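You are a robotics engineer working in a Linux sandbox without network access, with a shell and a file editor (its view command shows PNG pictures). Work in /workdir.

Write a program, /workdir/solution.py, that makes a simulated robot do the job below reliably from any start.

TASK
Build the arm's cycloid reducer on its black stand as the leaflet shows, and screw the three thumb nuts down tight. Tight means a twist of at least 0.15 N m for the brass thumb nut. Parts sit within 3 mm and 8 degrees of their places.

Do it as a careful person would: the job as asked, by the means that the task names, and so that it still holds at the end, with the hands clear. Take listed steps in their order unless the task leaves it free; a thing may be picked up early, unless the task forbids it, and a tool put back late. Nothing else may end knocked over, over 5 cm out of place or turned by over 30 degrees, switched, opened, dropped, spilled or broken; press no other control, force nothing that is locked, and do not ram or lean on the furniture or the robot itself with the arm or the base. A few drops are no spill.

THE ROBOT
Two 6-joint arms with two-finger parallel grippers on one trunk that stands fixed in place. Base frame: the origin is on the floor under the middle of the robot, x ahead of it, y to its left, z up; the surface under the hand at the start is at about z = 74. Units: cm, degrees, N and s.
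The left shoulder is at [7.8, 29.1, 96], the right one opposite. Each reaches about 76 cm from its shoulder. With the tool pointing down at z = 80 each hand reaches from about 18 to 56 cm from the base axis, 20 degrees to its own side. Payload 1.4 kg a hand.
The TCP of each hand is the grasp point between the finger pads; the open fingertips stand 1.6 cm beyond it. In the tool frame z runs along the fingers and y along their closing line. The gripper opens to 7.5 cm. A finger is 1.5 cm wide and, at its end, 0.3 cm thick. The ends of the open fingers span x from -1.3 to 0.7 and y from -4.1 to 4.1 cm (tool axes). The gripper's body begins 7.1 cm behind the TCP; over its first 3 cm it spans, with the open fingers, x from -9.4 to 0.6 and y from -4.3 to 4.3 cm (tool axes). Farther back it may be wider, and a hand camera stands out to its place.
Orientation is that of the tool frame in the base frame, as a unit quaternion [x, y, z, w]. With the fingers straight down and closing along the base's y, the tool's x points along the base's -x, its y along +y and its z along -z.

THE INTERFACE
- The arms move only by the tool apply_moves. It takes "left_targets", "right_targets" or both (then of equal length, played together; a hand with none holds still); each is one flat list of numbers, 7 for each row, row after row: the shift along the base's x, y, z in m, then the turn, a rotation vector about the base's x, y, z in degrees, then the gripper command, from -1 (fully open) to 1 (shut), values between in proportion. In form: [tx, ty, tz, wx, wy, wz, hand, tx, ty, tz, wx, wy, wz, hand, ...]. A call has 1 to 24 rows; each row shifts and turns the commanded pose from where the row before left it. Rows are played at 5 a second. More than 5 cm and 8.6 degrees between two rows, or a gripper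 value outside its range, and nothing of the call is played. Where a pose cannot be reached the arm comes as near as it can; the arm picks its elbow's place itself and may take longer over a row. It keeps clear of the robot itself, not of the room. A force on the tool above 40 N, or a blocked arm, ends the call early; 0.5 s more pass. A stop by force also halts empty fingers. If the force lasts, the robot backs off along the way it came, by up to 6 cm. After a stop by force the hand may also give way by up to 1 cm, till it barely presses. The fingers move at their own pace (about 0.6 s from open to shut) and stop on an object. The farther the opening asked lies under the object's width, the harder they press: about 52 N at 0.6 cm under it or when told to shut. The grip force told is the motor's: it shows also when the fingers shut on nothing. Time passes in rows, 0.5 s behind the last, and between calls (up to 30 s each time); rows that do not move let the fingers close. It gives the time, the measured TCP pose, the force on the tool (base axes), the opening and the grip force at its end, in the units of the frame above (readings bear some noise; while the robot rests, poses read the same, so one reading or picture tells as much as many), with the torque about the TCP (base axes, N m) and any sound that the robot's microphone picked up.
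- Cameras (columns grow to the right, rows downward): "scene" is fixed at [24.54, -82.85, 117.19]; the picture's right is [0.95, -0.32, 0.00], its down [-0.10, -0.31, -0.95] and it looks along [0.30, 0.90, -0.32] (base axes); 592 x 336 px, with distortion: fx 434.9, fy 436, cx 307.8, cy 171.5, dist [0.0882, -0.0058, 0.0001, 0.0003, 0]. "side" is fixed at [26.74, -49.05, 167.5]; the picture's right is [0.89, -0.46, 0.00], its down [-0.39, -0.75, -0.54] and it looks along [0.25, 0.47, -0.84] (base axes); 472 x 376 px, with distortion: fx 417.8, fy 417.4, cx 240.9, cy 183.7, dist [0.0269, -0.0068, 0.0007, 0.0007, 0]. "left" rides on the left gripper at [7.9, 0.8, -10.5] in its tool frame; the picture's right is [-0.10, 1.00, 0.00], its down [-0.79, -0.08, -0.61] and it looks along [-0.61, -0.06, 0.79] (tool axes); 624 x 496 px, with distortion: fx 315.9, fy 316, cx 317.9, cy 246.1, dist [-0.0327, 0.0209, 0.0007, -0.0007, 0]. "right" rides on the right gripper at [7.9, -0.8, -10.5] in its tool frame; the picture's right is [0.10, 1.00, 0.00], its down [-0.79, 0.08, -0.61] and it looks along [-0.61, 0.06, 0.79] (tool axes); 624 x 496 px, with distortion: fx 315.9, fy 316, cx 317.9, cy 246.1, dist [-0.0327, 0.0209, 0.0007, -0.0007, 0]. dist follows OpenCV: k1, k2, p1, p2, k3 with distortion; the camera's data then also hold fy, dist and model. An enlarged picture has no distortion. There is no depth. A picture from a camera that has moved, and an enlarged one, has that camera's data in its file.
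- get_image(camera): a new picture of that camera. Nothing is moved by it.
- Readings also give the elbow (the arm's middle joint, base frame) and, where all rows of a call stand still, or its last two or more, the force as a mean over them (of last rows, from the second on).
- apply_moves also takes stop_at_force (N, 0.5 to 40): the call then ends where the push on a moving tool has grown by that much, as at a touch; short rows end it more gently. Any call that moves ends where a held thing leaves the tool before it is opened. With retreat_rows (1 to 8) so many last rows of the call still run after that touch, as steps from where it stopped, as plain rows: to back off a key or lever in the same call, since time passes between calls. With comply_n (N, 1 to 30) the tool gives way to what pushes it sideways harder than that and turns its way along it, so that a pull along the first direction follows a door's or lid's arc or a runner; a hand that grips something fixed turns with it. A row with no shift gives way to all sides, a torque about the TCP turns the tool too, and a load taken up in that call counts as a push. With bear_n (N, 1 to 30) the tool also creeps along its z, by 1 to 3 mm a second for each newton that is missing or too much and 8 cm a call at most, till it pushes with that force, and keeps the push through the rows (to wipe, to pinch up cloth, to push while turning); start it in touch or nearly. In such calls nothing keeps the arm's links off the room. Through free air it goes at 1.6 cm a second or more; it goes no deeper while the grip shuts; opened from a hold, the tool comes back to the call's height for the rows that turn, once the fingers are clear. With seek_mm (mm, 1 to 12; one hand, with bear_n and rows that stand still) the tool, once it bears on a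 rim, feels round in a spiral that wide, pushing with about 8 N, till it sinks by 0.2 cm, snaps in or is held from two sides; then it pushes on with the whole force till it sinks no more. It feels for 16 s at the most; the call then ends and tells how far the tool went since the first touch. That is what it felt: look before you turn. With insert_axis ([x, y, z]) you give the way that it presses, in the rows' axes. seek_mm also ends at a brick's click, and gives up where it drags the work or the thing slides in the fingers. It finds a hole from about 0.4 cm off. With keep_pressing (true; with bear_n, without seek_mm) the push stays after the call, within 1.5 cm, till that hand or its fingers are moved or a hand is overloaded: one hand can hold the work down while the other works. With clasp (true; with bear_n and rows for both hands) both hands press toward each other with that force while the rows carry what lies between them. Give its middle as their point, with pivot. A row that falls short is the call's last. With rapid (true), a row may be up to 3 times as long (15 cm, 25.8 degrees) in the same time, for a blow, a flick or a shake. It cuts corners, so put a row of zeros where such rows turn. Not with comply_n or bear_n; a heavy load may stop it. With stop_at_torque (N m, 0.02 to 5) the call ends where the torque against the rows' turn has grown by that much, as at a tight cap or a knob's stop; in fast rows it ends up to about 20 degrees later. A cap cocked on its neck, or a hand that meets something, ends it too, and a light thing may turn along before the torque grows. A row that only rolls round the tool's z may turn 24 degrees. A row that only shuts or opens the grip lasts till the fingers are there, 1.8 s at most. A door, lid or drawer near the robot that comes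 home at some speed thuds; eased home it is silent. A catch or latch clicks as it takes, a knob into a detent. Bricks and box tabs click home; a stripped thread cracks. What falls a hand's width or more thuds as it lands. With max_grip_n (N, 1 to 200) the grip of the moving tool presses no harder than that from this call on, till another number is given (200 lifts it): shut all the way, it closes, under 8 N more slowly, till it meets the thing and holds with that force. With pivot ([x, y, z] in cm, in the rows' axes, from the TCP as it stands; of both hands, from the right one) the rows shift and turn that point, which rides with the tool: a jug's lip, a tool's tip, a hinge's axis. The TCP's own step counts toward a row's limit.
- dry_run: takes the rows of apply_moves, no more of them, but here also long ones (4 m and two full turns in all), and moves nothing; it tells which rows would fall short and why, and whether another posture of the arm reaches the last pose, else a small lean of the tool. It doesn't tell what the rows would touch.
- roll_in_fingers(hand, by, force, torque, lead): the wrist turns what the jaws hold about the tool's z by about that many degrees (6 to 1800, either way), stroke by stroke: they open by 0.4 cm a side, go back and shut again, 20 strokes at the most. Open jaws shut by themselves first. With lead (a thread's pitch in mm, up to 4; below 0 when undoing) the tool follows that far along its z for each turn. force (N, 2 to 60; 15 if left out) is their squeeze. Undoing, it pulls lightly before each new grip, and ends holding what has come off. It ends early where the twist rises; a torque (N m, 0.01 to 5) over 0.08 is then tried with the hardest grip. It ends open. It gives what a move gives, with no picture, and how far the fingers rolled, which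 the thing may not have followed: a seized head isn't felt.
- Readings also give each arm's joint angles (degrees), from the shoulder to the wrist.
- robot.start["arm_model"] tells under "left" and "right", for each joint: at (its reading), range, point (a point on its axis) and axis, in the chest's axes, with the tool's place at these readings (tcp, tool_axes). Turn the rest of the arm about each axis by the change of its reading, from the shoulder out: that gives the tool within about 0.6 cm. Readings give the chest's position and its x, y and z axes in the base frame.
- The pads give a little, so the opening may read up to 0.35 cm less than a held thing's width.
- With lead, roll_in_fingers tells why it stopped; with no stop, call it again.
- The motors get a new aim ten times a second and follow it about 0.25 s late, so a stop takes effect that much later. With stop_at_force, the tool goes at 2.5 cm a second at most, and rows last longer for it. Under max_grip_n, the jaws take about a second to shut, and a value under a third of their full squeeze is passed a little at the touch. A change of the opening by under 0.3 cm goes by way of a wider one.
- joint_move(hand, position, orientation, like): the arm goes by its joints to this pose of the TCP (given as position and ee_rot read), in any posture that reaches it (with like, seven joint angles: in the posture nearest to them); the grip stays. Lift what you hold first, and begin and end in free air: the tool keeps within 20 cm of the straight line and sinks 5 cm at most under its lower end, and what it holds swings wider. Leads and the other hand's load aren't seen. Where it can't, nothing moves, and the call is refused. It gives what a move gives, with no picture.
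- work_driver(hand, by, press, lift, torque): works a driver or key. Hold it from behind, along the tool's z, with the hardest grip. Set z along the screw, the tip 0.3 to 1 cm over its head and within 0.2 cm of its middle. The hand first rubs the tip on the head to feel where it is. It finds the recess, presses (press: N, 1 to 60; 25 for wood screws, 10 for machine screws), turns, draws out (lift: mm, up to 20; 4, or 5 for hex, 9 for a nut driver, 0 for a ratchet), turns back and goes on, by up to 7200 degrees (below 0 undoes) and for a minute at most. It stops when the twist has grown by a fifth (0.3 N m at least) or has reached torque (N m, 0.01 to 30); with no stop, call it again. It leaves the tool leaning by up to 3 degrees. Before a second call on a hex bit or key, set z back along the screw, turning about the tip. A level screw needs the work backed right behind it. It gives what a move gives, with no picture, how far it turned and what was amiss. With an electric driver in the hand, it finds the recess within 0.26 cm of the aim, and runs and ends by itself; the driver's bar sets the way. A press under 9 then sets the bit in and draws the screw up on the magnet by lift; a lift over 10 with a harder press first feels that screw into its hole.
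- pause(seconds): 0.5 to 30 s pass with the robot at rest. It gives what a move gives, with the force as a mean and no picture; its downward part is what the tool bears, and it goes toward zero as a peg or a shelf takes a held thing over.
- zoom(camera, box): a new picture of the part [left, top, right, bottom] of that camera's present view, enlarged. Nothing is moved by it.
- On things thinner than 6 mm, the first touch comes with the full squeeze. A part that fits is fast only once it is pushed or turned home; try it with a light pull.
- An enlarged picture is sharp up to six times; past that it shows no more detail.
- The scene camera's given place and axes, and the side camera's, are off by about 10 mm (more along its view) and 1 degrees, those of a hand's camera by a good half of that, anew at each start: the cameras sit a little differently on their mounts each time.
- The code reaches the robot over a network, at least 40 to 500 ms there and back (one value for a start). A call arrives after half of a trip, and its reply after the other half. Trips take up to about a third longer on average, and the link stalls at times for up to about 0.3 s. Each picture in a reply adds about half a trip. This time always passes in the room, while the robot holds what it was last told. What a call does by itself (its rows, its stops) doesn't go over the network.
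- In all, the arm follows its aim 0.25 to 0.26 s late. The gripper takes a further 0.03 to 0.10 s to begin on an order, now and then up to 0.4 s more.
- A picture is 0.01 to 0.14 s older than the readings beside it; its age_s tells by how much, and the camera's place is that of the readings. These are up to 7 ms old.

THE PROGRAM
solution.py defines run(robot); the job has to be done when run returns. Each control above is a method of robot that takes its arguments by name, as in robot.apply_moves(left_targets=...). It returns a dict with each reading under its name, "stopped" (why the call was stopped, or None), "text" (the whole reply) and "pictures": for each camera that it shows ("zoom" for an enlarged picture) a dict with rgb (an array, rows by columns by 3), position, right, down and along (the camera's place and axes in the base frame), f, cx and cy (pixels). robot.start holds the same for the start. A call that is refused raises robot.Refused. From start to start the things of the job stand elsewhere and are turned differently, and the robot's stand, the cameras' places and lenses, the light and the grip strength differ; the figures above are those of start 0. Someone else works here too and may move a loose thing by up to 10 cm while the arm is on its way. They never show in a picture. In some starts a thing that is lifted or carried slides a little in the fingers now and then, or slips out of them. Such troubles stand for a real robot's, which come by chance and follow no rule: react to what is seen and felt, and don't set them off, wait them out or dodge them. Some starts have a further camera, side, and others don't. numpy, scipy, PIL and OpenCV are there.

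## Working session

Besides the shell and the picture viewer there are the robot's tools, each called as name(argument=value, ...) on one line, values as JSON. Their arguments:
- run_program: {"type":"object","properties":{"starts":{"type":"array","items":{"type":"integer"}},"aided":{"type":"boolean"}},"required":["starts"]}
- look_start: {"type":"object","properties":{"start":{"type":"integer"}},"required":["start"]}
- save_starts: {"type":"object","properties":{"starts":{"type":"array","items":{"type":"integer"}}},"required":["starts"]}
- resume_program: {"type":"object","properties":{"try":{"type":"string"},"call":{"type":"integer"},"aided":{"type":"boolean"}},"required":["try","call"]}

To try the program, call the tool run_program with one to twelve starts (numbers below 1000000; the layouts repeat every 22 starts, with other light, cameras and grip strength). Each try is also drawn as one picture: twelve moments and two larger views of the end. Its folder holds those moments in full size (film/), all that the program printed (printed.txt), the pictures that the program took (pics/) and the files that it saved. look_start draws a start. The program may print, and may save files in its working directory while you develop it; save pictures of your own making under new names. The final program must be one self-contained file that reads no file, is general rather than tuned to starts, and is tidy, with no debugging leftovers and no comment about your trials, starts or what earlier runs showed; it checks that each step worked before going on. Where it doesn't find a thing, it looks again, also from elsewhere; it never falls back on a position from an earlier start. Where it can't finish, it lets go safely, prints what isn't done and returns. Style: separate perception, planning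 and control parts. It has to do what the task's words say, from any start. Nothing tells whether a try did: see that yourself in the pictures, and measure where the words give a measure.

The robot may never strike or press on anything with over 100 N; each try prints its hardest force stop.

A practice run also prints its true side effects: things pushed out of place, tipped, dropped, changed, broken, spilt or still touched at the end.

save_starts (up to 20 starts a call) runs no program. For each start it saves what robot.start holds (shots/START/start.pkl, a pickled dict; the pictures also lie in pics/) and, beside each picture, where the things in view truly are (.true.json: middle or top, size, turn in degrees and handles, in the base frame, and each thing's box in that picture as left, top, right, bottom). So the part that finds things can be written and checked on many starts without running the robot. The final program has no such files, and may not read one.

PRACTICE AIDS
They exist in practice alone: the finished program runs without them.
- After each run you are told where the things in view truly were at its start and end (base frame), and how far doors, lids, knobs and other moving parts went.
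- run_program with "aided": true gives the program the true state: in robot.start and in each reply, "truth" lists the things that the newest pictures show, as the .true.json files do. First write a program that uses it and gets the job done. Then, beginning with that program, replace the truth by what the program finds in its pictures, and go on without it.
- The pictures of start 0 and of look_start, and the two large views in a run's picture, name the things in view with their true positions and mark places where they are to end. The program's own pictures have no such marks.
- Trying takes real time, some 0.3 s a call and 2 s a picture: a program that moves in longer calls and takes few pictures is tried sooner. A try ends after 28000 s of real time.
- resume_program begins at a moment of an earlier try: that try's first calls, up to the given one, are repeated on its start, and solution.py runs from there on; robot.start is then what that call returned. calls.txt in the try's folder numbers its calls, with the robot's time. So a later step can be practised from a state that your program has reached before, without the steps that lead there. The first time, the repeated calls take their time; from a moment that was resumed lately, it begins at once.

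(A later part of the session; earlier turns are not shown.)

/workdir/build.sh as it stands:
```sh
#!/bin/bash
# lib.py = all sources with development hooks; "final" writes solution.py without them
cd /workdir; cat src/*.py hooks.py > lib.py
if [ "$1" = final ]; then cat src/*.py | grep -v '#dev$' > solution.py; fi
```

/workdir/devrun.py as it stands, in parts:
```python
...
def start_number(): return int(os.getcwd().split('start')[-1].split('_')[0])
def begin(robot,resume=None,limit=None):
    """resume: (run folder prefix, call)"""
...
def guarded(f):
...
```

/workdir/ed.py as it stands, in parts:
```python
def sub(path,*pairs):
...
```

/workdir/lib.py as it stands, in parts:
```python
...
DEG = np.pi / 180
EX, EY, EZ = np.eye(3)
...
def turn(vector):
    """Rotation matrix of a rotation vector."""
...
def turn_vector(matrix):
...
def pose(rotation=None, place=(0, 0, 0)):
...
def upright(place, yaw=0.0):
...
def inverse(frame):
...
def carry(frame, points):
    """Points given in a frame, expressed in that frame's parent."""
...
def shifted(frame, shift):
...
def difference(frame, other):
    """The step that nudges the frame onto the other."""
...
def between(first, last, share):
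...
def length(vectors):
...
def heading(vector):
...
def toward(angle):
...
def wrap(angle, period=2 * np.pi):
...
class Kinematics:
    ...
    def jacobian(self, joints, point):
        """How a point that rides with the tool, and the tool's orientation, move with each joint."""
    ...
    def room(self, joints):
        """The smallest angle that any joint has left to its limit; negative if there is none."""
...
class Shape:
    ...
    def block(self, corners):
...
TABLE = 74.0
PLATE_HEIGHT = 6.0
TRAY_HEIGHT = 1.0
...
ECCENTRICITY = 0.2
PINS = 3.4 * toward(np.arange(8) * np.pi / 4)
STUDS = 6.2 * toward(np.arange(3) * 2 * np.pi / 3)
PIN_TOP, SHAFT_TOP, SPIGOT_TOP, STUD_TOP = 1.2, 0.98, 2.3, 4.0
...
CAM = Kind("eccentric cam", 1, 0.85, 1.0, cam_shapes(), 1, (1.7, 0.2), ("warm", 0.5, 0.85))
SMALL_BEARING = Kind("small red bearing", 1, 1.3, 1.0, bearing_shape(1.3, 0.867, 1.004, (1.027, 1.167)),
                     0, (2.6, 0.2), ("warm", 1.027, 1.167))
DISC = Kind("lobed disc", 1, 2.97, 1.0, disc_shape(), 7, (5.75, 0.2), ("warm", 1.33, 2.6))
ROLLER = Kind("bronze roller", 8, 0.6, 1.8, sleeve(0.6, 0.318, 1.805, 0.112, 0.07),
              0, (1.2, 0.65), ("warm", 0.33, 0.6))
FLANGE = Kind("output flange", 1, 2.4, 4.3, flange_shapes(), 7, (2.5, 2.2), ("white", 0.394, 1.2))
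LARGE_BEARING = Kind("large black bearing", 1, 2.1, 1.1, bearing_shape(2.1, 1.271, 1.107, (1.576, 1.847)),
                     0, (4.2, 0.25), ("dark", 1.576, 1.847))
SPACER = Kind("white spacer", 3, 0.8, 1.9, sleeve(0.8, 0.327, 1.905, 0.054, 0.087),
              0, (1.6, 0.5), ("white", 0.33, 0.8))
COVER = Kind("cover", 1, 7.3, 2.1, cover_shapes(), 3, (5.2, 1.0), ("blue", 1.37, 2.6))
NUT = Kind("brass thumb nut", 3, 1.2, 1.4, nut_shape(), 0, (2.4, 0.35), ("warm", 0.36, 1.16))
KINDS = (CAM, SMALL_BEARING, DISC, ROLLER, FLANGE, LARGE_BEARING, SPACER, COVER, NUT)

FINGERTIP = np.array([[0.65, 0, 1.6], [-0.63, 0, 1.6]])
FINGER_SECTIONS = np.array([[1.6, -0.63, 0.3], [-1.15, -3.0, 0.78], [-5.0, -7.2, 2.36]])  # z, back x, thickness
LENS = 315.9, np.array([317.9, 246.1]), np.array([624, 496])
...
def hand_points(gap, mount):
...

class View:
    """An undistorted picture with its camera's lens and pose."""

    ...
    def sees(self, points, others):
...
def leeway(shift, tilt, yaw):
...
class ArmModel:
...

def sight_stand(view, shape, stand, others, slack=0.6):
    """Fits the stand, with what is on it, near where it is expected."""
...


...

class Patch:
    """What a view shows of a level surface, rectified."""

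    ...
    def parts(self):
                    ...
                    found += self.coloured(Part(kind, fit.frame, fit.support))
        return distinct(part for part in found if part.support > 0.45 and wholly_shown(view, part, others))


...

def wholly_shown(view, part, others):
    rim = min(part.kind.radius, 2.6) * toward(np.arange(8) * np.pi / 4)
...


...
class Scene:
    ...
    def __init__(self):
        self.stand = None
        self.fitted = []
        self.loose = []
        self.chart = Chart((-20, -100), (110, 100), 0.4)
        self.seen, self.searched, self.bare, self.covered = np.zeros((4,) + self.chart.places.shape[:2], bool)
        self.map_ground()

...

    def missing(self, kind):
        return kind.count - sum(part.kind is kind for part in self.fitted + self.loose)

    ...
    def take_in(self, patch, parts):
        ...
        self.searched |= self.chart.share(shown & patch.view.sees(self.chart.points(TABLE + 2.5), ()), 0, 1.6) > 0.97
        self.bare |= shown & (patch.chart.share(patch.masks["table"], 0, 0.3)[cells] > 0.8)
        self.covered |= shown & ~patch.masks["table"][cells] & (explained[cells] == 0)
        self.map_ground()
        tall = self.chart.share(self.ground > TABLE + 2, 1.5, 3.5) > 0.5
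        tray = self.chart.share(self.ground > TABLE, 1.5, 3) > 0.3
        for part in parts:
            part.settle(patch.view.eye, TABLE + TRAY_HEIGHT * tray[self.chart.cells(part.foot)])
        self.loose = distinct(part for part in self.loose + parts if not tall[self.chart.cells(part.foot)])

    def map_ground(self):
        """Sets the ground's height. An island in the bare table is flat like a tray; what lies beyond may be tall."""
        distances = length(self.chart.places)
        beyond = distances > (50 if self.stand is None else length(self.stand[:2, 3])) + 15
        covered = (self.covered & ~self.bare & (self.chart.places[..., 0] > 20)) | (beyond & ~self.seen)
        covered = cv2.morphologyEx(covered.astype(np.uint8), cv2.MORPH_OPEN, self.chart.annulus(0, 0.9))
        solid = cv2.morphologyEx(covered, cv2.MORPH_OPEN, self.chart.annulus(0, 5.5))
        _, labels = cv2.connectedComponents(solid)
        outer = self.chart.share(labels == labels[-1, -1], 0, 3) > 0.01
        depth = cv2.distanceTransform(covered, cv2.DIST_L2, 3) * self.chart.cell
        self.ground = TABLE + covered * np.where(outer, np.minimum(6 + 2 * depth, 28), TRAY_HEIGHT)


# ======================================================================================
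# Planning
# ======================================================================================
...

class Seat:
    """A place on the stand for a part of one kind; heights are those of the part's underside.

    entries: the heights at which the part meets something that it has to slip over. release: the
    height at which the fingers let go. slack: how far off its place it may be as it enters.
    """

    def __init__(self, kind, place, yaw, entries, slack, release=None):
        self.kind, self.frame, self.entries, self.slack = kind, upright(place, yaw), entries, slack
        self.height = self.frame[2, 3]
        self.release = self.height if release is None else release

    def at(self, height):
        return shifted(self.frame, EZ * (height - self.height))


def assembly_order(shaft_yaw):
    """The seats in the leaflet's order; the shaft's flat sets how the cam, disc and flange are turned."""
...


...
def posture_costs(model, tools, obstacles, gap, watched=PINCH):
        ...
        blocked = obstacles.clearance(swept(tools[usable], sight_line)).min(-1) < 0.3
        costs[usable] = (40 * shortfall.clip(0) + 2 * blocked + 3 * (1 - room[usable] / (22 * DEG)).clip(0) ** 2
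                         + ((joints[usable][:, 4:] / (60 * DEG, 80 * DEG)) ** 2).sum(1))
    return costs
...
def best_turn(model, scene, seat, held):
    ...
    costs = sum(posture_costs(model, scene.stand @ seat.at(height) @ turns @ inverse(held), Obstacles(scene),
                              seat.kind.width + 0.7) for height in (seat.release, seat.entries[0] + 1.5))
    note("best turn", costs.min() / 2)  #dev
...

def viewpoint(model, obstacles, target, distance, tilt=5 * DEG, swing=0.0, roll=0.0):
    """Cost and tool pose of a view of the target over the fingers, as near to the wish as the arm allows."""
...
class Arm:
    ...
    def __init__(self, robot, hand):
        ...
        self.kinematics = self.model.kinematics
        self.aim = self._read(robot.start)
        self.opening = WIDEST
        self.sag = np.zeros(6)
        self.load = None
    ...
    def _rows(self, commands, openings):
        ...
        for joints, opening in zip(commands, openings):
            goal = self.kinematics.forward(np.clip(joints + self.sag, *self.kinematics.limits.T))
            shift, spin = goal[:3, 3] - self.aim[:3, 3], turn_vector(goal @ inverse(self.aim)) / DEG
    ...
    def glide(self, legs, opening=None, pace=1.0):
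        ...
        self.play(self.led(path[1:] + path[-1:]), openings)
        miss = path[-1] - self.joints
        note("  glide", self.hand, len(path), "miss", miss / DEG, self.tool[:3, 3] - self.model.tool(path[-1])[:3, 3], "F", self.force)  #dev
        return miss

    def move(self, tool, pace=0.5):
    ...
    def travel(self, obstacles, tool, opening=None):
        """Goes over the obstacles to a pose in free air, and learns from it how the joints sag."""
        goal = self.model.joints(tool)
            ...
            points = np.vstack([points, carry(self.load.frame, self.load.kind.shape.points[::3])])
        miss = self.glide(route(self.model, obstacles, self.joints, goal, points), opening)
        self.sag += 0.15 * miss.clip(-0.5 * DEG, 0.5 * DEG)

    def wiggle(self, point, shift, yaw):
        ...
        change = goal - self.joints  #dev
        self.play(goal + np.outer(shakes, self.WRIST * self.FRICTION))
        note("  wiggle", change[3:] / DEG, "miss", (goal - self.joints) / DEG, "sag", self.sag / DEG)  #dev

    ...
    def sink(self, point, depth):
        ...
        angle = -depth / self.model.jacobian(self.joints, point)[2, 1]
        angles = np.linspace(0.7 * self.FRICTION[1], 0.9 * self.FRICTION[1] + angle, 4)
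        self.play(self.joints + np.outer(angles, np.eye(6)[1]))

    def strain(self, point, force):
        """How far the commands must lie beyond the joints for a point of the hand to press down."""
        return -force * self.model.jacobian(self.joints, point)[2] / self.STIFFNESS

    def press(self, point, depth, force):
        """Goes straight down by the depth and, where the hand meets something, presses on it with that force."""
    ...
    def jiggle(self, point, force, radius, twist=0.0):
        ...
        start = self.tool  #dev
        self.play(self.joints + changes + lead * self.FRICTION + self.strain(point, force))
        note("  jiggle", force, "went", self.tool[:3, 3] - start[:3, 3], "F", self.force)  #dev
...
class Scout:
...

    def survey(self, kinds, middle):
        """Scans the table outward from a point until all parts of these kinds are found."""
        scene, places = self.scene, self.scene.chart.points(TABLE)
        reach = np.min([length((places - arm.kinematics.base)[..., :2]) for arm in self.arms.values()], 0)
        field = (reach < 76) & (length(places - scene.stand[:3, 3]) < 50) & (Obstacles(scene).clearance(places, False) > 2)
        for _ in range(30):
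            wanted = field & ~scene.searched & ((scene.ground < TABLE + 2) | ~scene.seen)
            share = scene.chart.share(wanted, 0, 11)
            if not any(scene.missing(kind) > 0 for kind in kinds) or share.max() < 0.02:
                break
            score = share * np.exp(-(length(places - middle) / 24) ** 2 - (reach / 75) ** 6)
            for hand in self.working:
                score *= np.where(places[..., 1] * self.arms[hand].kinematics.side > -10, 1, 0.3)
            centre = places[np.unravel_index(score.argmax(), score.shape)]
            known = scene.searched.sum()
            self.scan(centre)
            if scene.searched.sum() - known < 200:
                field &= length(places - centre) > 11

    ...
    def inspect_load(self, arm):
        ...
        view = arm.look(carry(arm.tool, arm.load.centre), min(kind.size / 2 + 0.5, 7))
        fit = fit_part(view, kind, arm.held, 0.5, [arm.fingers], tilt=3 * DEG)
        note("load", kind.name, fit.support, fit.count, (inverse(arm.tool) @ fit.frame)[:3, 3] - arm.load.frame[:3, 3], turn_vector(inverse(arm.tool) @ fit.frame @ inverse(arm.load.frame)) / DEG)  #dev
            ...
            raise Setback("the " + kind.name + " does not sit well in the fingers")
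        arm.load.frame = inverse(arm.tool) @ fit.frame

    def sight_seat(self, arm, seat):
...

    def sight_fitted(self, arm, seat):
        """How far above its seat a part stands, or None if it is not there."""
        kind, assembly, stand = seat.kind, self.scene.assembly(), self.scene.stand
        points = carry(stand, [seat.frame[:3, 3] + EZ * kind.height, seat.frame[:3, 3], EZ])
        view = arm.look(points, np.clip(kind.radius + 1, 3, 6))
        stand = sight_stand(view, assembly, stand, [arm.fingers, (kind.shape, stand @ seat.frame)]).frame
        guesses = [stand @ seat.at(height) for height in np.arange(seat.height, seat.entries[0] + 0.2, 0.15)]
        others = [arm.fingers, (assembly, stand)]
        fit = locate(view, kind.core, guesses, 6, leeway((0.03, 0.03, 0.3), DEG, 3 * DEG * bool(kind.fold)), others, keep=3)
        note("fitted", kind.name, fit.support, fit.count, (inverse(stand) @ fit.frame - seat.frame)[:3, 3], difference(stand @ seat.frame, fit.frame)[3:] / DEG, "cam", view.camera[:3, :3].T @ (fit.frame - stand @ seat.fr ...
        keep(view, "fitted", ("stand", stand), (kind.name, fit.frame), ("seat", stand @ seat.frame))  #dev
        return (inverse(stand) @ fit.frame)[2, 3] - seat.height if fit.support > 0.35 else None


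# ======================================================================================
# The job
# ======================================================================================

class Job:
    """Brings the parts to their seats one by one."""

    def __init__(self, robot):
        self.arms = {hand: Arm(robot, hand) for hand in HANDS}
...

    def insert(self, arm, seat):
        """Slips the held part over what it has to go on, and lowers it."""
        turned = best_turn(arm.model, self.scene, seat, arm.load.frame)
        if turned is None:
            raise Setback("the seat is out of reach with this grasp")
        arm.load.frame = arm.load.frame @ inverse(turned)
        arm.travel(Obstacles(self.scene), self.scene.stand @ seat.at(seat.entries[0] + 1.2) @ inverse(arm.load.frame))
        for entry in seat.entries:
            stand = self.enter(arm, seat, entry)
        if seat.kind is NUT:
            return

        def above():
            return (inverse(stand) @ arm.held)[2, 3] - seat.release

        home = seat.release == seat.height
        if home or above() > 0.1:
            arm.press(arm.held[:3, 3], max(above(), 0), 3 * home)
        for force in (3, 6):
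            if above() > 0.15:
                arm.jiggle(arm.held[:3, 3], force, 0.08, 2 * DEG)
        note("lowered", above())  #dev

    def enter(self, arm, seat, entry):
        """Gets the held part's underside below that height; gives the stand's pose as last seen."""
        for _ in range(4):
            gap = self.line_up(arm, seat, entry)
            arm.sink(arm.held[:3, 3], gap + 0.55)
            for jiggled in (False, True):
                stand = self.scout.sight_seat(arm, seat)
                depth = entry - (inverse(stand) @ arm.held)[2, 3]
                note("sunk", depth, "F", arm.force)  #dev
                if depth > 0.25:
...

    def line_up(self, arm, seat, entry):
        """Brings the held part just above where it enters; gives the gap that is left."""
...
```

```bash
cd /workdir; python - <<'E'
from ed import *
sub('25','PLATE_HEIGHT = 6.0','PLATE_HEIGHT = 6.2')
block('40','class Seat','''
class Seat:
    """A place on the stand for a part of one kind; heights are those of the part's underside.

    entry: the height at which the part meets what it has to slip over. release: the height at which
    the fingers let go. slack: how far off its place it may be as it enters.
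    """

    def __init__(self, kind, place, yaw, entry, slack, release=None):
        self.kind, self.frame, self.entry, self.slack = kind, upright(place, yaw), entry, slack
        self.height = self.frame[2, 3]
        self.release = self.height if release is None else release

    def at(self, height):
        return shifted(self.frame, EZ * (height - self.height))
''')
block('40','def assembly_order','''
def open_seats(scene):
    """The seats that are still empty, in the leaflet's order.

    The rollers begin where the disc stands off the pins, so that each one turns it only a little.
    """
    eccentric, disc_yaw = scene.eccentric, scene.disc_yaw
    seats = [Seat(CAM, eccentric, heading(eccentric), SPIGOT_TOP, 0.1),
             Seat(SMALL_BEARING, eccentric, 0, CAM.height, 0.07),
             Seat(DISC, eccentric, disc_yaw, SMALL_BEARING.height, 0.09, release=0.4),
             *(Seat(ROLLER, pin, 0, PIN_TOP, 0.11, release=0.5) for pin in sorted(PINS, key=eccentric.dot)),
             Seat(FLANGE, 0.265 * EZ, disc_yaw, 1.565, 0.11),
             Seat(LARGE_BEARING, 1.4 * EZ, 0, 4.565, 0.12, release=1.6),
             *(Seat(SPACER, stud, 0, STUD_TOP, 0.11) for stud in STUDS),
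             Seat(COVER, SPACER.height * EZ, 0, STUD_TOP, 0.11),
             *(Seat(NUT, stud + 2.7 * EZ, 0, STUD_TOP, 0.07) for stud in STUDS)]
    return [seat for seat in seats
            if not any(part.kind is seat.kind and length(part.foot - seat.frame[:3, 3]) < 1 for part in scene.fitted)]
''')
sub('40','seat.entries[0] + 1.5','seat.entry + 1.8',
'''        costs[usable] = (40 * shortfall.clip(0) + 2 * blocked + 3 * (1 - room[usable] / (22 * DEG)).clip(0) ** 2
                         + ((joints[usable][:, 4:] / (60 * DEG, 80 * DEG)) ** 2).sum(1))''',
'''        cramped = (1 - room[usable] / (20 * DEG)).clip(0)
        stretched = (-joints[usable][:, 2] / (30 * DEG) - 1).clip(0)
        twisted = length(joints[usable][:, 4:] / (60 * DEG, 80 * DEG))
        costs[usable] = 40 * shortfall.clip(0) + 2 * blocked + 3 * cramped ** 2 + 3 * stretched ** 2 + twisted ** 2''',
'def viewpoint(','''def stroke(model, obstacles, nut, held):
    """The longest run of tool poses that turns a nut clockwise where it is, held in that way."""
    tools = np.array([upright(nut, yaw) for yaw in np.arange(360, 0, -6) * DEG]) @ inverse(held)
    joints = model.rough_joints(tools)
    points, berths = hand_points(NUT.width + 1.2, model.mount)
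    usable = (model.kinematics.room(joints) > 9 * DEG) & (joints[:, 2] > -50 * DEG) & (np.abs(joints[:, 4]) < 55 * DEG)
    usable &= (obstacles.clearance(swept(tools, points)) > berths).all(1)
    runs = np.array([np.cumprod(np.roll(usable, -first)).sum() for first in range(len(tools))])
    spare = max(runs.max() - 29, 0)
    return np.roll(tools, -runs.argmax() - spare // 2, 0)[:runs.max() - spare]


def viewpoint(''')
sub('36','''        self.fitted = []
        self.loose = []
''','''        self.eccentric = self.disc_yaw = None
        self.fitted, self.loose, self.doubtful = [], [], []
''','''    def missing(self''','''    def set_gear(self, cam_yaw, disc_yaw=None):
        """Notes how the cam and the disc are turned; left to itself, the disc meshes with the pins."""
        self.eccentric = ECCENTRICITY * toward(cam_yaw)
        self.disc_yaw = np.pi - cam_yaw / DISC.fold if disc_yaw is None else disc_yaw
        for part in self.fitted:
            if part.kind in GEAR:
                part.frame = upright(self.eccentric, self.disc_yaw if part.kind is DISC else cam_yaw)

    def missing(self''','self.seen, self.searched, self.bare, self.covered = np.zeros((4,) + self.chart.places.shape[:2], bool)',
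'self.seen, self.searched, self.bare, self.covered = np.zeros((4,) + self.chart.places.shape[:2], bool)',
'''        self.bare |= shown & (patch.chart.share(patch.masks["table"], 0, 0.3)[cells] > 0.8)
''','''        bare = shown & (patch.chart.share(patch.masks["table"], 0, 0.3)[cells] > 0.8)
        self.bare |= bare
''','''        tall = self.chart.share(self.ground > TABLE + 2, 1.5, 3.5) > 0.5
''','''        empty = self.chart.share(bare, 0, 2) > 0.98
''','''        self.loose = distinct(part for part in self.loose + parts if not tall[self.chart.cells(part.foot)])
''','''        parts = distinct(parts + [part for part in self.loose + self.doubtful if not empty[self.chart.cells(part.foot)]])
        self.doubtful = [part for part in parts if self.beyond[self.chart.cells(part.foot)]]
        self.loose = [part for part in parts if part not in self.doubtful]
''')
block('36','def map_ground','''
    def map_ground(self):
        """Sets the ground's height. An island in the bare table is flat like a tray; what lies beyond may be tall."""
        def opened(mask, radius):
            return cv2.morphologyEx(mask.astype(np.uint8), cv2.MORPH_OPEN, self.chart.annulus(0, radius))

        distances = length(self.chart.places) - (50 if self.stand is None else length(self.stand[:2, 3]))
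        unknown = ~self.seen & (distances > 15)
        _, labels = cv2.connectedComponents(opened((self.seen & ~self.bare & (distances > 0)) | unknown, 5.5))
        self.beyond = (self.chart.share(labels == labels[-1, -1], 0, 2) > 0.01) & ~self.bare
        covered = opened((self.covered & ~self.bare) | unknown, 0.9)
        depth = cv2.distanceTransform(self.beyond.astype(np.uint8), cv2.DIST_L2, 3) * self.chart.cell
        self.ground = TABLE + np.where(self.beyond & ((covered > 0) | (depth > 5)),
                                       np.minimum(6 + 2 * depth, 28), covered * TRAY_HEIGHT)
''')
block('36','def wholly_shown','''
def top_shown(view, part, others):
    rim = part.kind.face[1] * toward(np.arange(8) * np.pi / 4) + EZ * part.kind.height
    return view.sees(carry(part.frame, rim), others).all()
''')
sub('36','wholly_shown(view, part, others))','top_shown(view, part, others))')
block('36','def sight_stand','''
def sight_stand(view, shape, stand, others):
    """Fits the stand, with what is on it, near where it is expected."""
    scale = view.focus / length(stand[:3, 3] - view.eye)
    for slack in (0.5, 1.5):
        fit = locate(view, shape, at_depths(view, stand, np.arange(-slack, slack + 0.1, 0.25)), 1.2 * slack * scale,
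                     leeway(slack, 0.3 * DEG, 0.3 * DEG), others, shrink=3)
        if fit.support > 0.35:
            break
    return fit
''')
sub('25','\nFINGERTIP =','GEAR = (CAM, SMALL_BEARING, DISC)\n\nFINGERTIP =')
sub('50','''        self.aim = self._read(robot.start)
''','''        self.hold_at(self._read(robot.start))
''','self.sag = np.zeros(6)','self.drift = DEG * np.array([0, 0, 0, 0.15, 0, 0])','joints + self.sag,','joints,',
'''        miss = path[-1] - self.joints
''','''        miss = path[-1] - self.joints  #dev
''','''        return miss
''','','''        miss = self.glide(route(self.model, obstacles, self.joints, goal, points), opening)
        self.sag += 0.15 * miss.clip(-0.5 * DEG, 0.5 * DEG)
''','''        self.glide(route(self.model, obstacles, self.joints, goal, points), opening)
''',', and learns from it how the joints sag','',
'''        self.play(goal + np.outer(shakes, self.WRIST * self.FRICTION))
''','''        self.play(goal - self.drift + np.outer(shakes, self.WRIST * self.FRICTION))
        self.drift += 0.35 * self.WRIST * (self.joints - goal).clip(-0.3 * DEG, 0.3 * DEG)
''','"sag", self.sag','"drift", self.drift','0.9 * self.FRICTION[1] + angle','1.05 * self.FRICTION[1] + angle')
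block('50','def press','''
    def press(self, point, tool, force):
        """Goes straight to a pose below and, where the hand meets something, presses down with that force."""
        start = self.tool
        shares = np.r_[np.linspace(0, 1, int(length((tool - start)[:3, 3]) / 0.6) + 3)[1:], 1]
        path = np.array([self.model.joints(between(start, tool, share)) for share in shares])
        commands = self.led(path) + np.outer(shares ** 4, self.strain(self.joints, point, force))
        self.play(commands)
        note("  press", force, "miss", self.tool[:3, 3] - tool[:3, 3], "F", self.force, "lag", (commands[-1] - self.joints) / DEG)  #dev

    def swing(self, tools, point, force, opening, **options):
        """Takes the new opening, then sweeps through the poses while it presses down."""
        path = np.array([self.model.joints(tool) for tool in tools])
        strains = np.array([self.strain(joints, point, force) for joints in path])
        self.play(np.vstack([[self.joints]] * 3 * int(abs(opening - self.opening) > 0.1) + [self.led(path) + strains]),
                  opening, **options)
''')
sub('50','def strain(self, point','def strain(self, joints, point','return -force * self.model.jacobian(self.joints','return -force * self.model.jacobian(joints','+ self.strain(point, force))','+ self.strain(self.joints, point, force))')
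block('55','def survey','''
    def survey(self, kinds, middle):
        """Scans the table outward from a point until all parts of these kinds are found."""
        scene, places = self.scene, self.scene.chart.points(TABLE)
        reach = np.min([length((places - arm.kinematics.base)[..., :2]) for arm in self.arms.values()], 0)
        field = (reach < 76) & (length(places - scene.stand[:3, 3]) < 52) & (Obstacles(scene).clearance(places, False) > 2)
        for _ in range(30):
            wanted = field & ~scene.searched & ~(scene.beyond & scene.seen)
            share = scene.chart.share(wanted, 0, 11) * wanted
            if not any(scene.missing(kind) > 0 for kind in kinds) or share.max() < 0.015:
                break
            score = share * np.exp(-(length(places - middle) / 26) ** 2 - (reach / 75) ** 6)
            for hand in self.working:
                score *= np.where(places[..., 1] * self.arms[hand].kinematics.side > -10, 1, 0.3)
            centre = places[np.unravel_index(score.argmax(), score.shape)]
            self.scan(centre)
            field &= length(places - centre) > 9
''')
sub('55','''        arm.load.frame = inverse(arm.tool) @ fit.frame
''','''        arm.load.frame = inverse(arm.tool) @ shifted(fit.frame, BLOOM * (fit.frame[:3, 3] - view.eye))
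''','fit_part(view, kind, arm.held, 0.5, [arm.fingers], tilt=3 * DEG)','fit_held(view, Part(kind, arm.held), arm.fingers)')
sub('36','class Patch:','''def fit_held(view, part, fingers):
    """Fits a part between the fingers, where it may have slid or tipped."""
    fit = fit_part(view, part.kind, part.frame, 0.6, [fingers], tilt=0.1 * DEG)
    centre, axis = upright(part.centre), fingers[1][:3, 1]
    for angle in np.array([0] if fit.support > 0.5 else [0, -15, 15]) * DEG:
        tipped = centre @ pose(turn(axis * angle)) @ inverse(centre) @ part.frame
        other = fit_part(view, part.kind, tipped, 0.9, [fingers], tilt=5 * DEG)
        fit = other if other.support > fit.support + 0.04 else fit
    return fit


class Patch:''')
sub('30','class View:','BLOOM = 0.0055  # a part looks nearer than it is by this share of its distance\n\n\nclass View:')
block('55','def sight_fitted','''
    def sight_fitted(self, arm, seat):
        """The pose at which a part that was let go stands on its seat, or None, and the stand's pose."""
        scene, kind, assembly = self.scene, seat.kind, self.scene.assembly()
        points = carry(scene.stand, [seat.frame[:3, 3] + EZ * kind.height, seat.frame[:3, 3], EZ])
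        view = arm.look(points, np.clip(kind.radius + 1, 3, 6))
        stand = sight_stand(view, assembly, scene.stand, [arm.fingers, (kind.shape, scene.stand @ seat.frame)]).frame
        guesses = [stand @ seat.at(height) for height in np.arange(seat.height, seat.entry + 0.2, 0.15)]
        fit = locate(view, kind.core, guesses, 10, leeway((0.005, 0.005, 0.3) if kind not in GEAR else 0.1, DEG, 5 * DEG * (kind is DISC)),
                     [arm.fingers, (assembly, stand)], keep=3)
        note("fitted", kind.name, fit.support, fit.count, (inverse(stand) @ fit.frame - seat.frame)[:3, 3], difference(stand @ seat.frame, fit.frame)[3:] / DEG)  #dev
        keep(view, "fitted", ("stand", stand), (kind.name, fit.frame), ("seat", stand @ seat.frame))  #dev
        if kind in GEAR or kind is ROLLER:
            top = kind if kind in GEAR else DISC
            gear = fit_part(view, top, stand @ upright(scene.eccentric, scene.disc_yaw), 0.3,
                            [arm.fingers, (assembly, stand)], tilt=0, depth=0)
            found = inverse(stand) @ shifted(gear.frame, BLOOM * (gear.frame[:3, 3] - view.eye))
            note("gear", gear.support, found[:3, 3], heading(found[:, 3]) / DEG, heading(found[:, 0]) / DEG, wrap(heading(found[:, 0]) - np.pi + heading(found[:, 3]) / 7, 2 * np.pi / 7) / DEG)  #dev
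            if gear.support > 0.4:
                scene.set_gear(heading(found[:, 0 if top is CAM else 3]), heading(found[:, 0]) if top is DISC else None)
        return fit.frame if fit.support > 0.35 else None, stand
''')
block('60','def insert','''
    def insert(self, arm, seat):
        """Slips the held part over what it has to go on, and lowers it till the fingers can let go."""
        turned = best_turn(arm.model, self.scene, seat, arm.load.frame)
        if turned is None:
            raise Setback("the seat is out of reach with this grasp")
        arm.load.frame = arm.load.frame @ inverse(turned)
        self.hover(arm, seat)
        for _ in range(4):
            stand = self.enter(arm, seat)
            if stand is not None and self.lower(arm, seat, stand):
                return
            arm.move(self.scene.stand @ seat.at(seat.entry + 0.7) @ inverse(arm.load.frame))
        raise Setback("the " + seat.kind.name + " does not go on")

    def hover(self, arm, seat):
        arm.travel(Obstacles(self.scene), self.scene.stand @ seat.at(seat.entry + 1.6) @ inverse(arm.load.frame))

    def lower(self, arm, seat, stand):
        """Takes a part that has entered the rest of the way down; tells whether it got there."""
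        def above():
            return (inverse(stand) @ arm.held)[2, 3] - seat.release

        if above() > 0.1:
            arm.press(arm.held[:3, 3], stand @ seat.at(seat.release) @ inverse(arm.load.frame),
                      3 * (seat.release == seat.height))
        for force, twist in ((2, 0.06), (3, 0.12), (6, 0.18)):
            if above() > 0.18:
                arm.jiggle(arm.held[:3, 3], force, 0.13, twist / seat.kind.radius)
        note("lowered", above())  #dev
        return above() <= 0.18
''')
block('60','def enter','''
    def enter(self, arm, seat):
        """Gets the held part's underside past the entry; gives the stand's pose as last seen, or None."""
        gap = self.line_up(arm, seat)
        arm.sink(arm.held[:3, 3], gap + 0.55)
        for jiggled in (False, True):
            if jiggled:
                arm.jiggle(arm.held[:3, 3], 1.5, 0.13, 0.1 / seat.kind.radius * bool(seat.kind.fold))
            stand = self.scout.sight_seat(arm, seat)
            note("sunk", seat.entry - (inverse(stand) @ arm.held)[2, 3], "F", arm.force)  #dev
            if (inverse(stand) @ arm.held)[2, 3] < seat.entry - 0.25:
                return stand
        return None
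''')
block('60','def line_up','''
    def line_up(self, arm, seat):
        """Brings the held part just above where it enters; gives the gap that is left."""
        for attempt in range(10):
            target, held = self.scout.sight_seat(arm, seat) @ seat.at(seat.entry), arm.held
            point, twist = held[:3, 3], turn_vector(target @ inverse(held))
            gap, landing = point[2] - target[2, 3], arm.landing(point)
            miss, ease = landing @ (target[:3, 3] - 0.08 * EZ - point), 1 + max(attempt - 2, 0) / 6
            note("line", seat.kind.name, "gap", gap, "miss", miss, "twist", twist / DEG)  #dev
            if gap < 0.05 and length(miss) > seat.slack:
                arm.move(shifted(arm.tool, (0.6 - gap) * EZ))
            elif gap > 0.85 or length(miss) > 0.4 or length(twist[:2]) > 1.8 * DEG * ease:
                arm.move(shifted(target, 0.45 * np.r_[-landing[:, 2], 1]) @ inverse(arm.load.frame))
            elif max(length(miss), abs(twist[2]) * max(seat.kind.radius, 3)) > seat.slack * ease:
                arm.wiggle(point, miss, twist[2])
            else:
                return gap
        raise Setback("the " + seat.kind.name + " cannot be lined up")
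''')
E
sed -i 's/in assembly_order(-np.pi\/2) if s.kind is kind\] if .*/in open_seats(SC) if s.kind is kind]/; s/^R={}/R={}; SC=Scene(); SC.set_gear(-np.pi\/2)/' t15.py
./build.sh; cat > solution.py <<'E'
import sys; sys.path.insert(0,'/workdir')
from devrun import *
from lib import *
def nut_test(job,seat,n):
    sc=job.scene
    while True:
        plan=plan_carry({h:job.arms[h].model for h in job.scout.calibrated},sc,[p for p in sc.loose if p.kind is NUT],seat)
        arm=job.scout.call(plan.hand)
        if not job.pick(arm,plan.part,plan.grasp): continue
        if plan.spot is None: break
        job.set_down(arm,plan.spot)
    nut=(sc.stand@seat.at(3.6))[:3,3]; T=stroke(arm.model,Obstacles(sc),nut,arm.load.frame); note('stroke',len(T))
    arm.load.frame=arm.load.frame@upright((0,0,0),-heading((inverse(sc.stand)@T[1]@arm.load.frame)[:,0]))
    job.hover(arm,seat); checkpoint(job); gap=job.line_up(arm,seat); arm.sink(arm.held[:3,3],gap+.55)
    def where(tag):
        st=job.scout.sight_seat(arm,seat); r=inverse(st)@arm.held; note('NUT',tag,r[:3,3]-seat.at(0)[:3,3],r[:2,2]/DEG,'F',arm.force,'T',arm.torque,arm.gap); return st,r[2,3]
    where('sunk'); arm.jiggle(arm.held[:3,3],3,.08); st,z=where('jiggled'); checkpoint(job)
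    for k in range(n):
        nut=(st@seat.at(z))[:3,3]; T=stroke(arm.model,Obstacles(sc),nut,arm.load.frame)
        try: arm.swing(T[1:],nut,3,1.6,stop_at_torque=.4)
        except Setback as e: where('stopped'); checkpoint(job); break
        st,z=where('turned %d'%(6*len(T)-6))
        load=arm.load; arm.load=None; arm.swing(T[-2::-1],nut,0,3.5)
        f,st=job.scout.sight_fitted(arm,seat); checkpoint(job)
        if f is None: break
        z=(inverse(st)@f)[2,3]; arm.load=load; note('free',z,(inverse(arm.tool)@f-load.frame)[:3,3])
def run(robot):
    job=begin(robot,limit=1500); s=start_number()
    def f():
        job.scout.calibrate()
        job.scene.set_gear(job.scout.shaft_yaw()); job.scout.survey(KINDS,job.scene.stand[:3,3]); job.arms['left'].grip(7.5); checkpoint(job); print([job.scene.missing(k) for k in KINDS])
        for kind in {0:[SPACER]*3+[COVER],3:[FLANGE,LARGE_BEARING]+[SPACER]*3+[COVER],2:[]}[s]:
            job.fit([x for x in open_seats(job.scene) if x.kind is kind][0]); job.arms['left'].grip(job.arms['left'].opening); checkpoint(job)
        nut_test(job,open_seats(job.scene)[-1],14)
    guarded(f)
E
python fake.py 2>&1 | grep -v glide | cut -c1-120 | tail -3
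```

```text
    self._read(self.robot.joint_move(hand=self.hand, position=told[:3, 3].tolist(),
               ^^^^^^^^^^^^^^^^^^^^^
AttributeError: 'Fake' object has no attribute 'joint_move'
```

```bash
cd /workdir && ls && wc -l src/*.py && cat build.sh && cat solution.py && cat fake.py
```

```text
__pycache__
build.sh
devlib.py
devrun.py
ed.py
fake.py
hooks.py
lib.py
nv.sh
parts_data.py
pics
runs
rv.py
shots
solution.py
src
stand_fits.pkl
start0
t1.py
t10.py
t11.py
t12.py
t13.py
t14.py
t15.py
t2.py
t3.py
t4.py
t5.py
t6.py
t7.py
t8.py
t9.py
tune.py
util.py
v
   15 src/00_head.py
  160 src/10_geom.py
   97 src/20_body.py
  173 src/25_things.py
  196 src/30_vision.py
   69 src/34_calibration.py
  328 src/36_detect.py
  286 src/40_plan.py
  207 src/50_arm.py
  203 src/55_scout.py
  148 src/60_job.py
 1882 total
#!/bin/bash
# lib.py = all sources with development hooks; "final" writes solution.py without them
cd /workdir; cat src/*.py hooks.py > lib.py
if [ "$1" = final ]; then cat src/*.py | grep -v '#dev$' > solution.py; fi
import sys; sys.path.insert(0,'/workdir')
from devrun import *
from lib import *
def nut_test(job,seat,n):
    sc=job.scene
    while True:
        plan=plan_carry({h:job.arms[h].model for h in job.scout.calibrated},sc,[p for p in sc.loose if p.kind is NUT],seat)
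        arm=job.scout.call(plan.hand)
        if not job.pick(arm,plan.part,plan.grasp): continue
        if plan.spot is None: break
        job.set_down(arm,plan.spot)
    nut=(sc.stand@seat.at(3.6))[:3,3]; T=stroke(arm.model,Obstacles(sc),nut,arm.load.frame); note('stroke',len(T))
    arm.load.frame=arm.load.frame@upright((0,0,0),-heading((inverse(sc.stand)@T[1]@arm.load.frame)[:,0]))
    job.hover(arm,seat); checkpoint(job); gap=job.line_up(arm,seat); arm.sink(arm.held[:3,3],gap+.55)
    def where(tag):
        st=job.scout.sight_seat(arm,seat); r=inverse(st)@arm.held; note('NUT',tag,r[:3,3]-seat.at(0)[:3,3],r[:2,2]/DEG,'F',arm.force,'T',arm.torque,arm.gap); return st,r[2,3]
    where('sunk'); arm.jiggle(arm.held[:3,3],3,.08); st,z=where('jiggled'); checkpoint(job)
    for k in range(n):
        nut=(st@seat.at(z))[:3,3]; T=stroke(arm.model,Obstacles(sc),nut,arm.load.frame)
        try: arm.swing(T[1:],nut,3,1.6,stop_at_torque=.4)
        except Setback as e: where('stopped'); checkpoint(job); break
        st,z=where('turned %d'%(6*len(T)-6))
        load=arm.load; arm.load=None; arm.swing(T[-2::-1],nut,0,3.5)
        f,st=job.scout.sight_fitted(arm,seat); checkpoint(job)
        if f is None: break
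        z=(inverse(st)@f)[2,3]; arm.load=load; note('free',z,(inverse(arm.tool)@f-load.frame)[:3,3])
def run(robot):
    job=begin(robot,limit=1500); s=start_number()
    def f():
        job.scout.calibrate()
        job.scene.set_gear(job.scout.shaft_yaw()); job.scout.survey(KINDS,job.scene.stand[:3,3]); job.arms['left'].grip(7.5); checkpoint(job); print([job.scene.missing(k) for k in KINDS])
        for kind in {0:[SPACER]*3+[COVER],3:[FLANGE,LARGE_BEARING]+[SPACER]*3+[COVER],2:[]}[s]:
            job.fit([x for x in open_seats(job.scene) if x.kind is kind][0]); job.arms['left'].grip(job.arms['left'].opening); checkpoint(job)
        nut_test(job,open_seats(job.scene)[-1],14)
    guarded(f)
"""a robot without pictures, to shake out plain mistakes"""
from tune import *
import lib,time
class Fake:
    class Refused(Exception): pass
    def __init__(s,n=0):
        s.start=load(n); s.C={h:tcp(s.start,h) for h in HANDS}; s.rows=0; s.g={h:7.5 for h in HANDS}
    def reply(s):
        r={'stopped':None}
        for h in HANDS:
            q=K[h].solve(s.C[h])/DEG; d=K[h].side
            r.update({h+'_position':s.C[h][:3,3],h+'_ee_rot':Rotation.from_matrix(s.C[h][:3,:3]).as_quat(),h+'_joint angles':[-d*q[0],q[1],0,q[2]+90,q[3],90+d*q[4],-d*q[5]],h+'_finger_gap':s.g[h],h+'_force':[0,0,0],h+'_ft_torque':[0,0,0]})
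        return r
    def apply_moves(s,**kw):
        for h in HANDS:
            for row in np.reshape(kw.get(h+'_targets',[]),(-1,7)):
                s.C[h]=pose(turn(row[3:6]*DEG)@s.C[h][:3,:3],s.C[h][:3,3]+row[:3]*100); s.rows+=1; s.g[h]=3.75*(1-row[6])
        return s.reply()
    def zoom(s,camera,box):
        c=s.C[camera]@K[camera].mount; k=624/(box[2]-box[0])
        return {'pictures':{'zoom':dict(rgb=s.start['pictures']['left']['rgb'],f=316*k,cx=(318-box[0])*k,cy=(246-box[1])*k,position=c[:3,3],right=c[:3,0],down=c[:3,1],along=c[:3,2])}}
if __name__=='__main__':
    r=Fake(); job=Job(r)
    try: job.scout.calibrate()
    except Setback as e: print(e)
    job.scene.stand=upright((49.1,6,80)); t=time.time()
    job.scout.calibrated=list(HANDS); job.scout.tones={h:np.array([-.2,0,5]) for h in HANDS}; job.scout.shaft_yaw(); job.scout.survey(KINDS,job.scene.stand[:3,3]); print(time.time()-t,r.rows)
```

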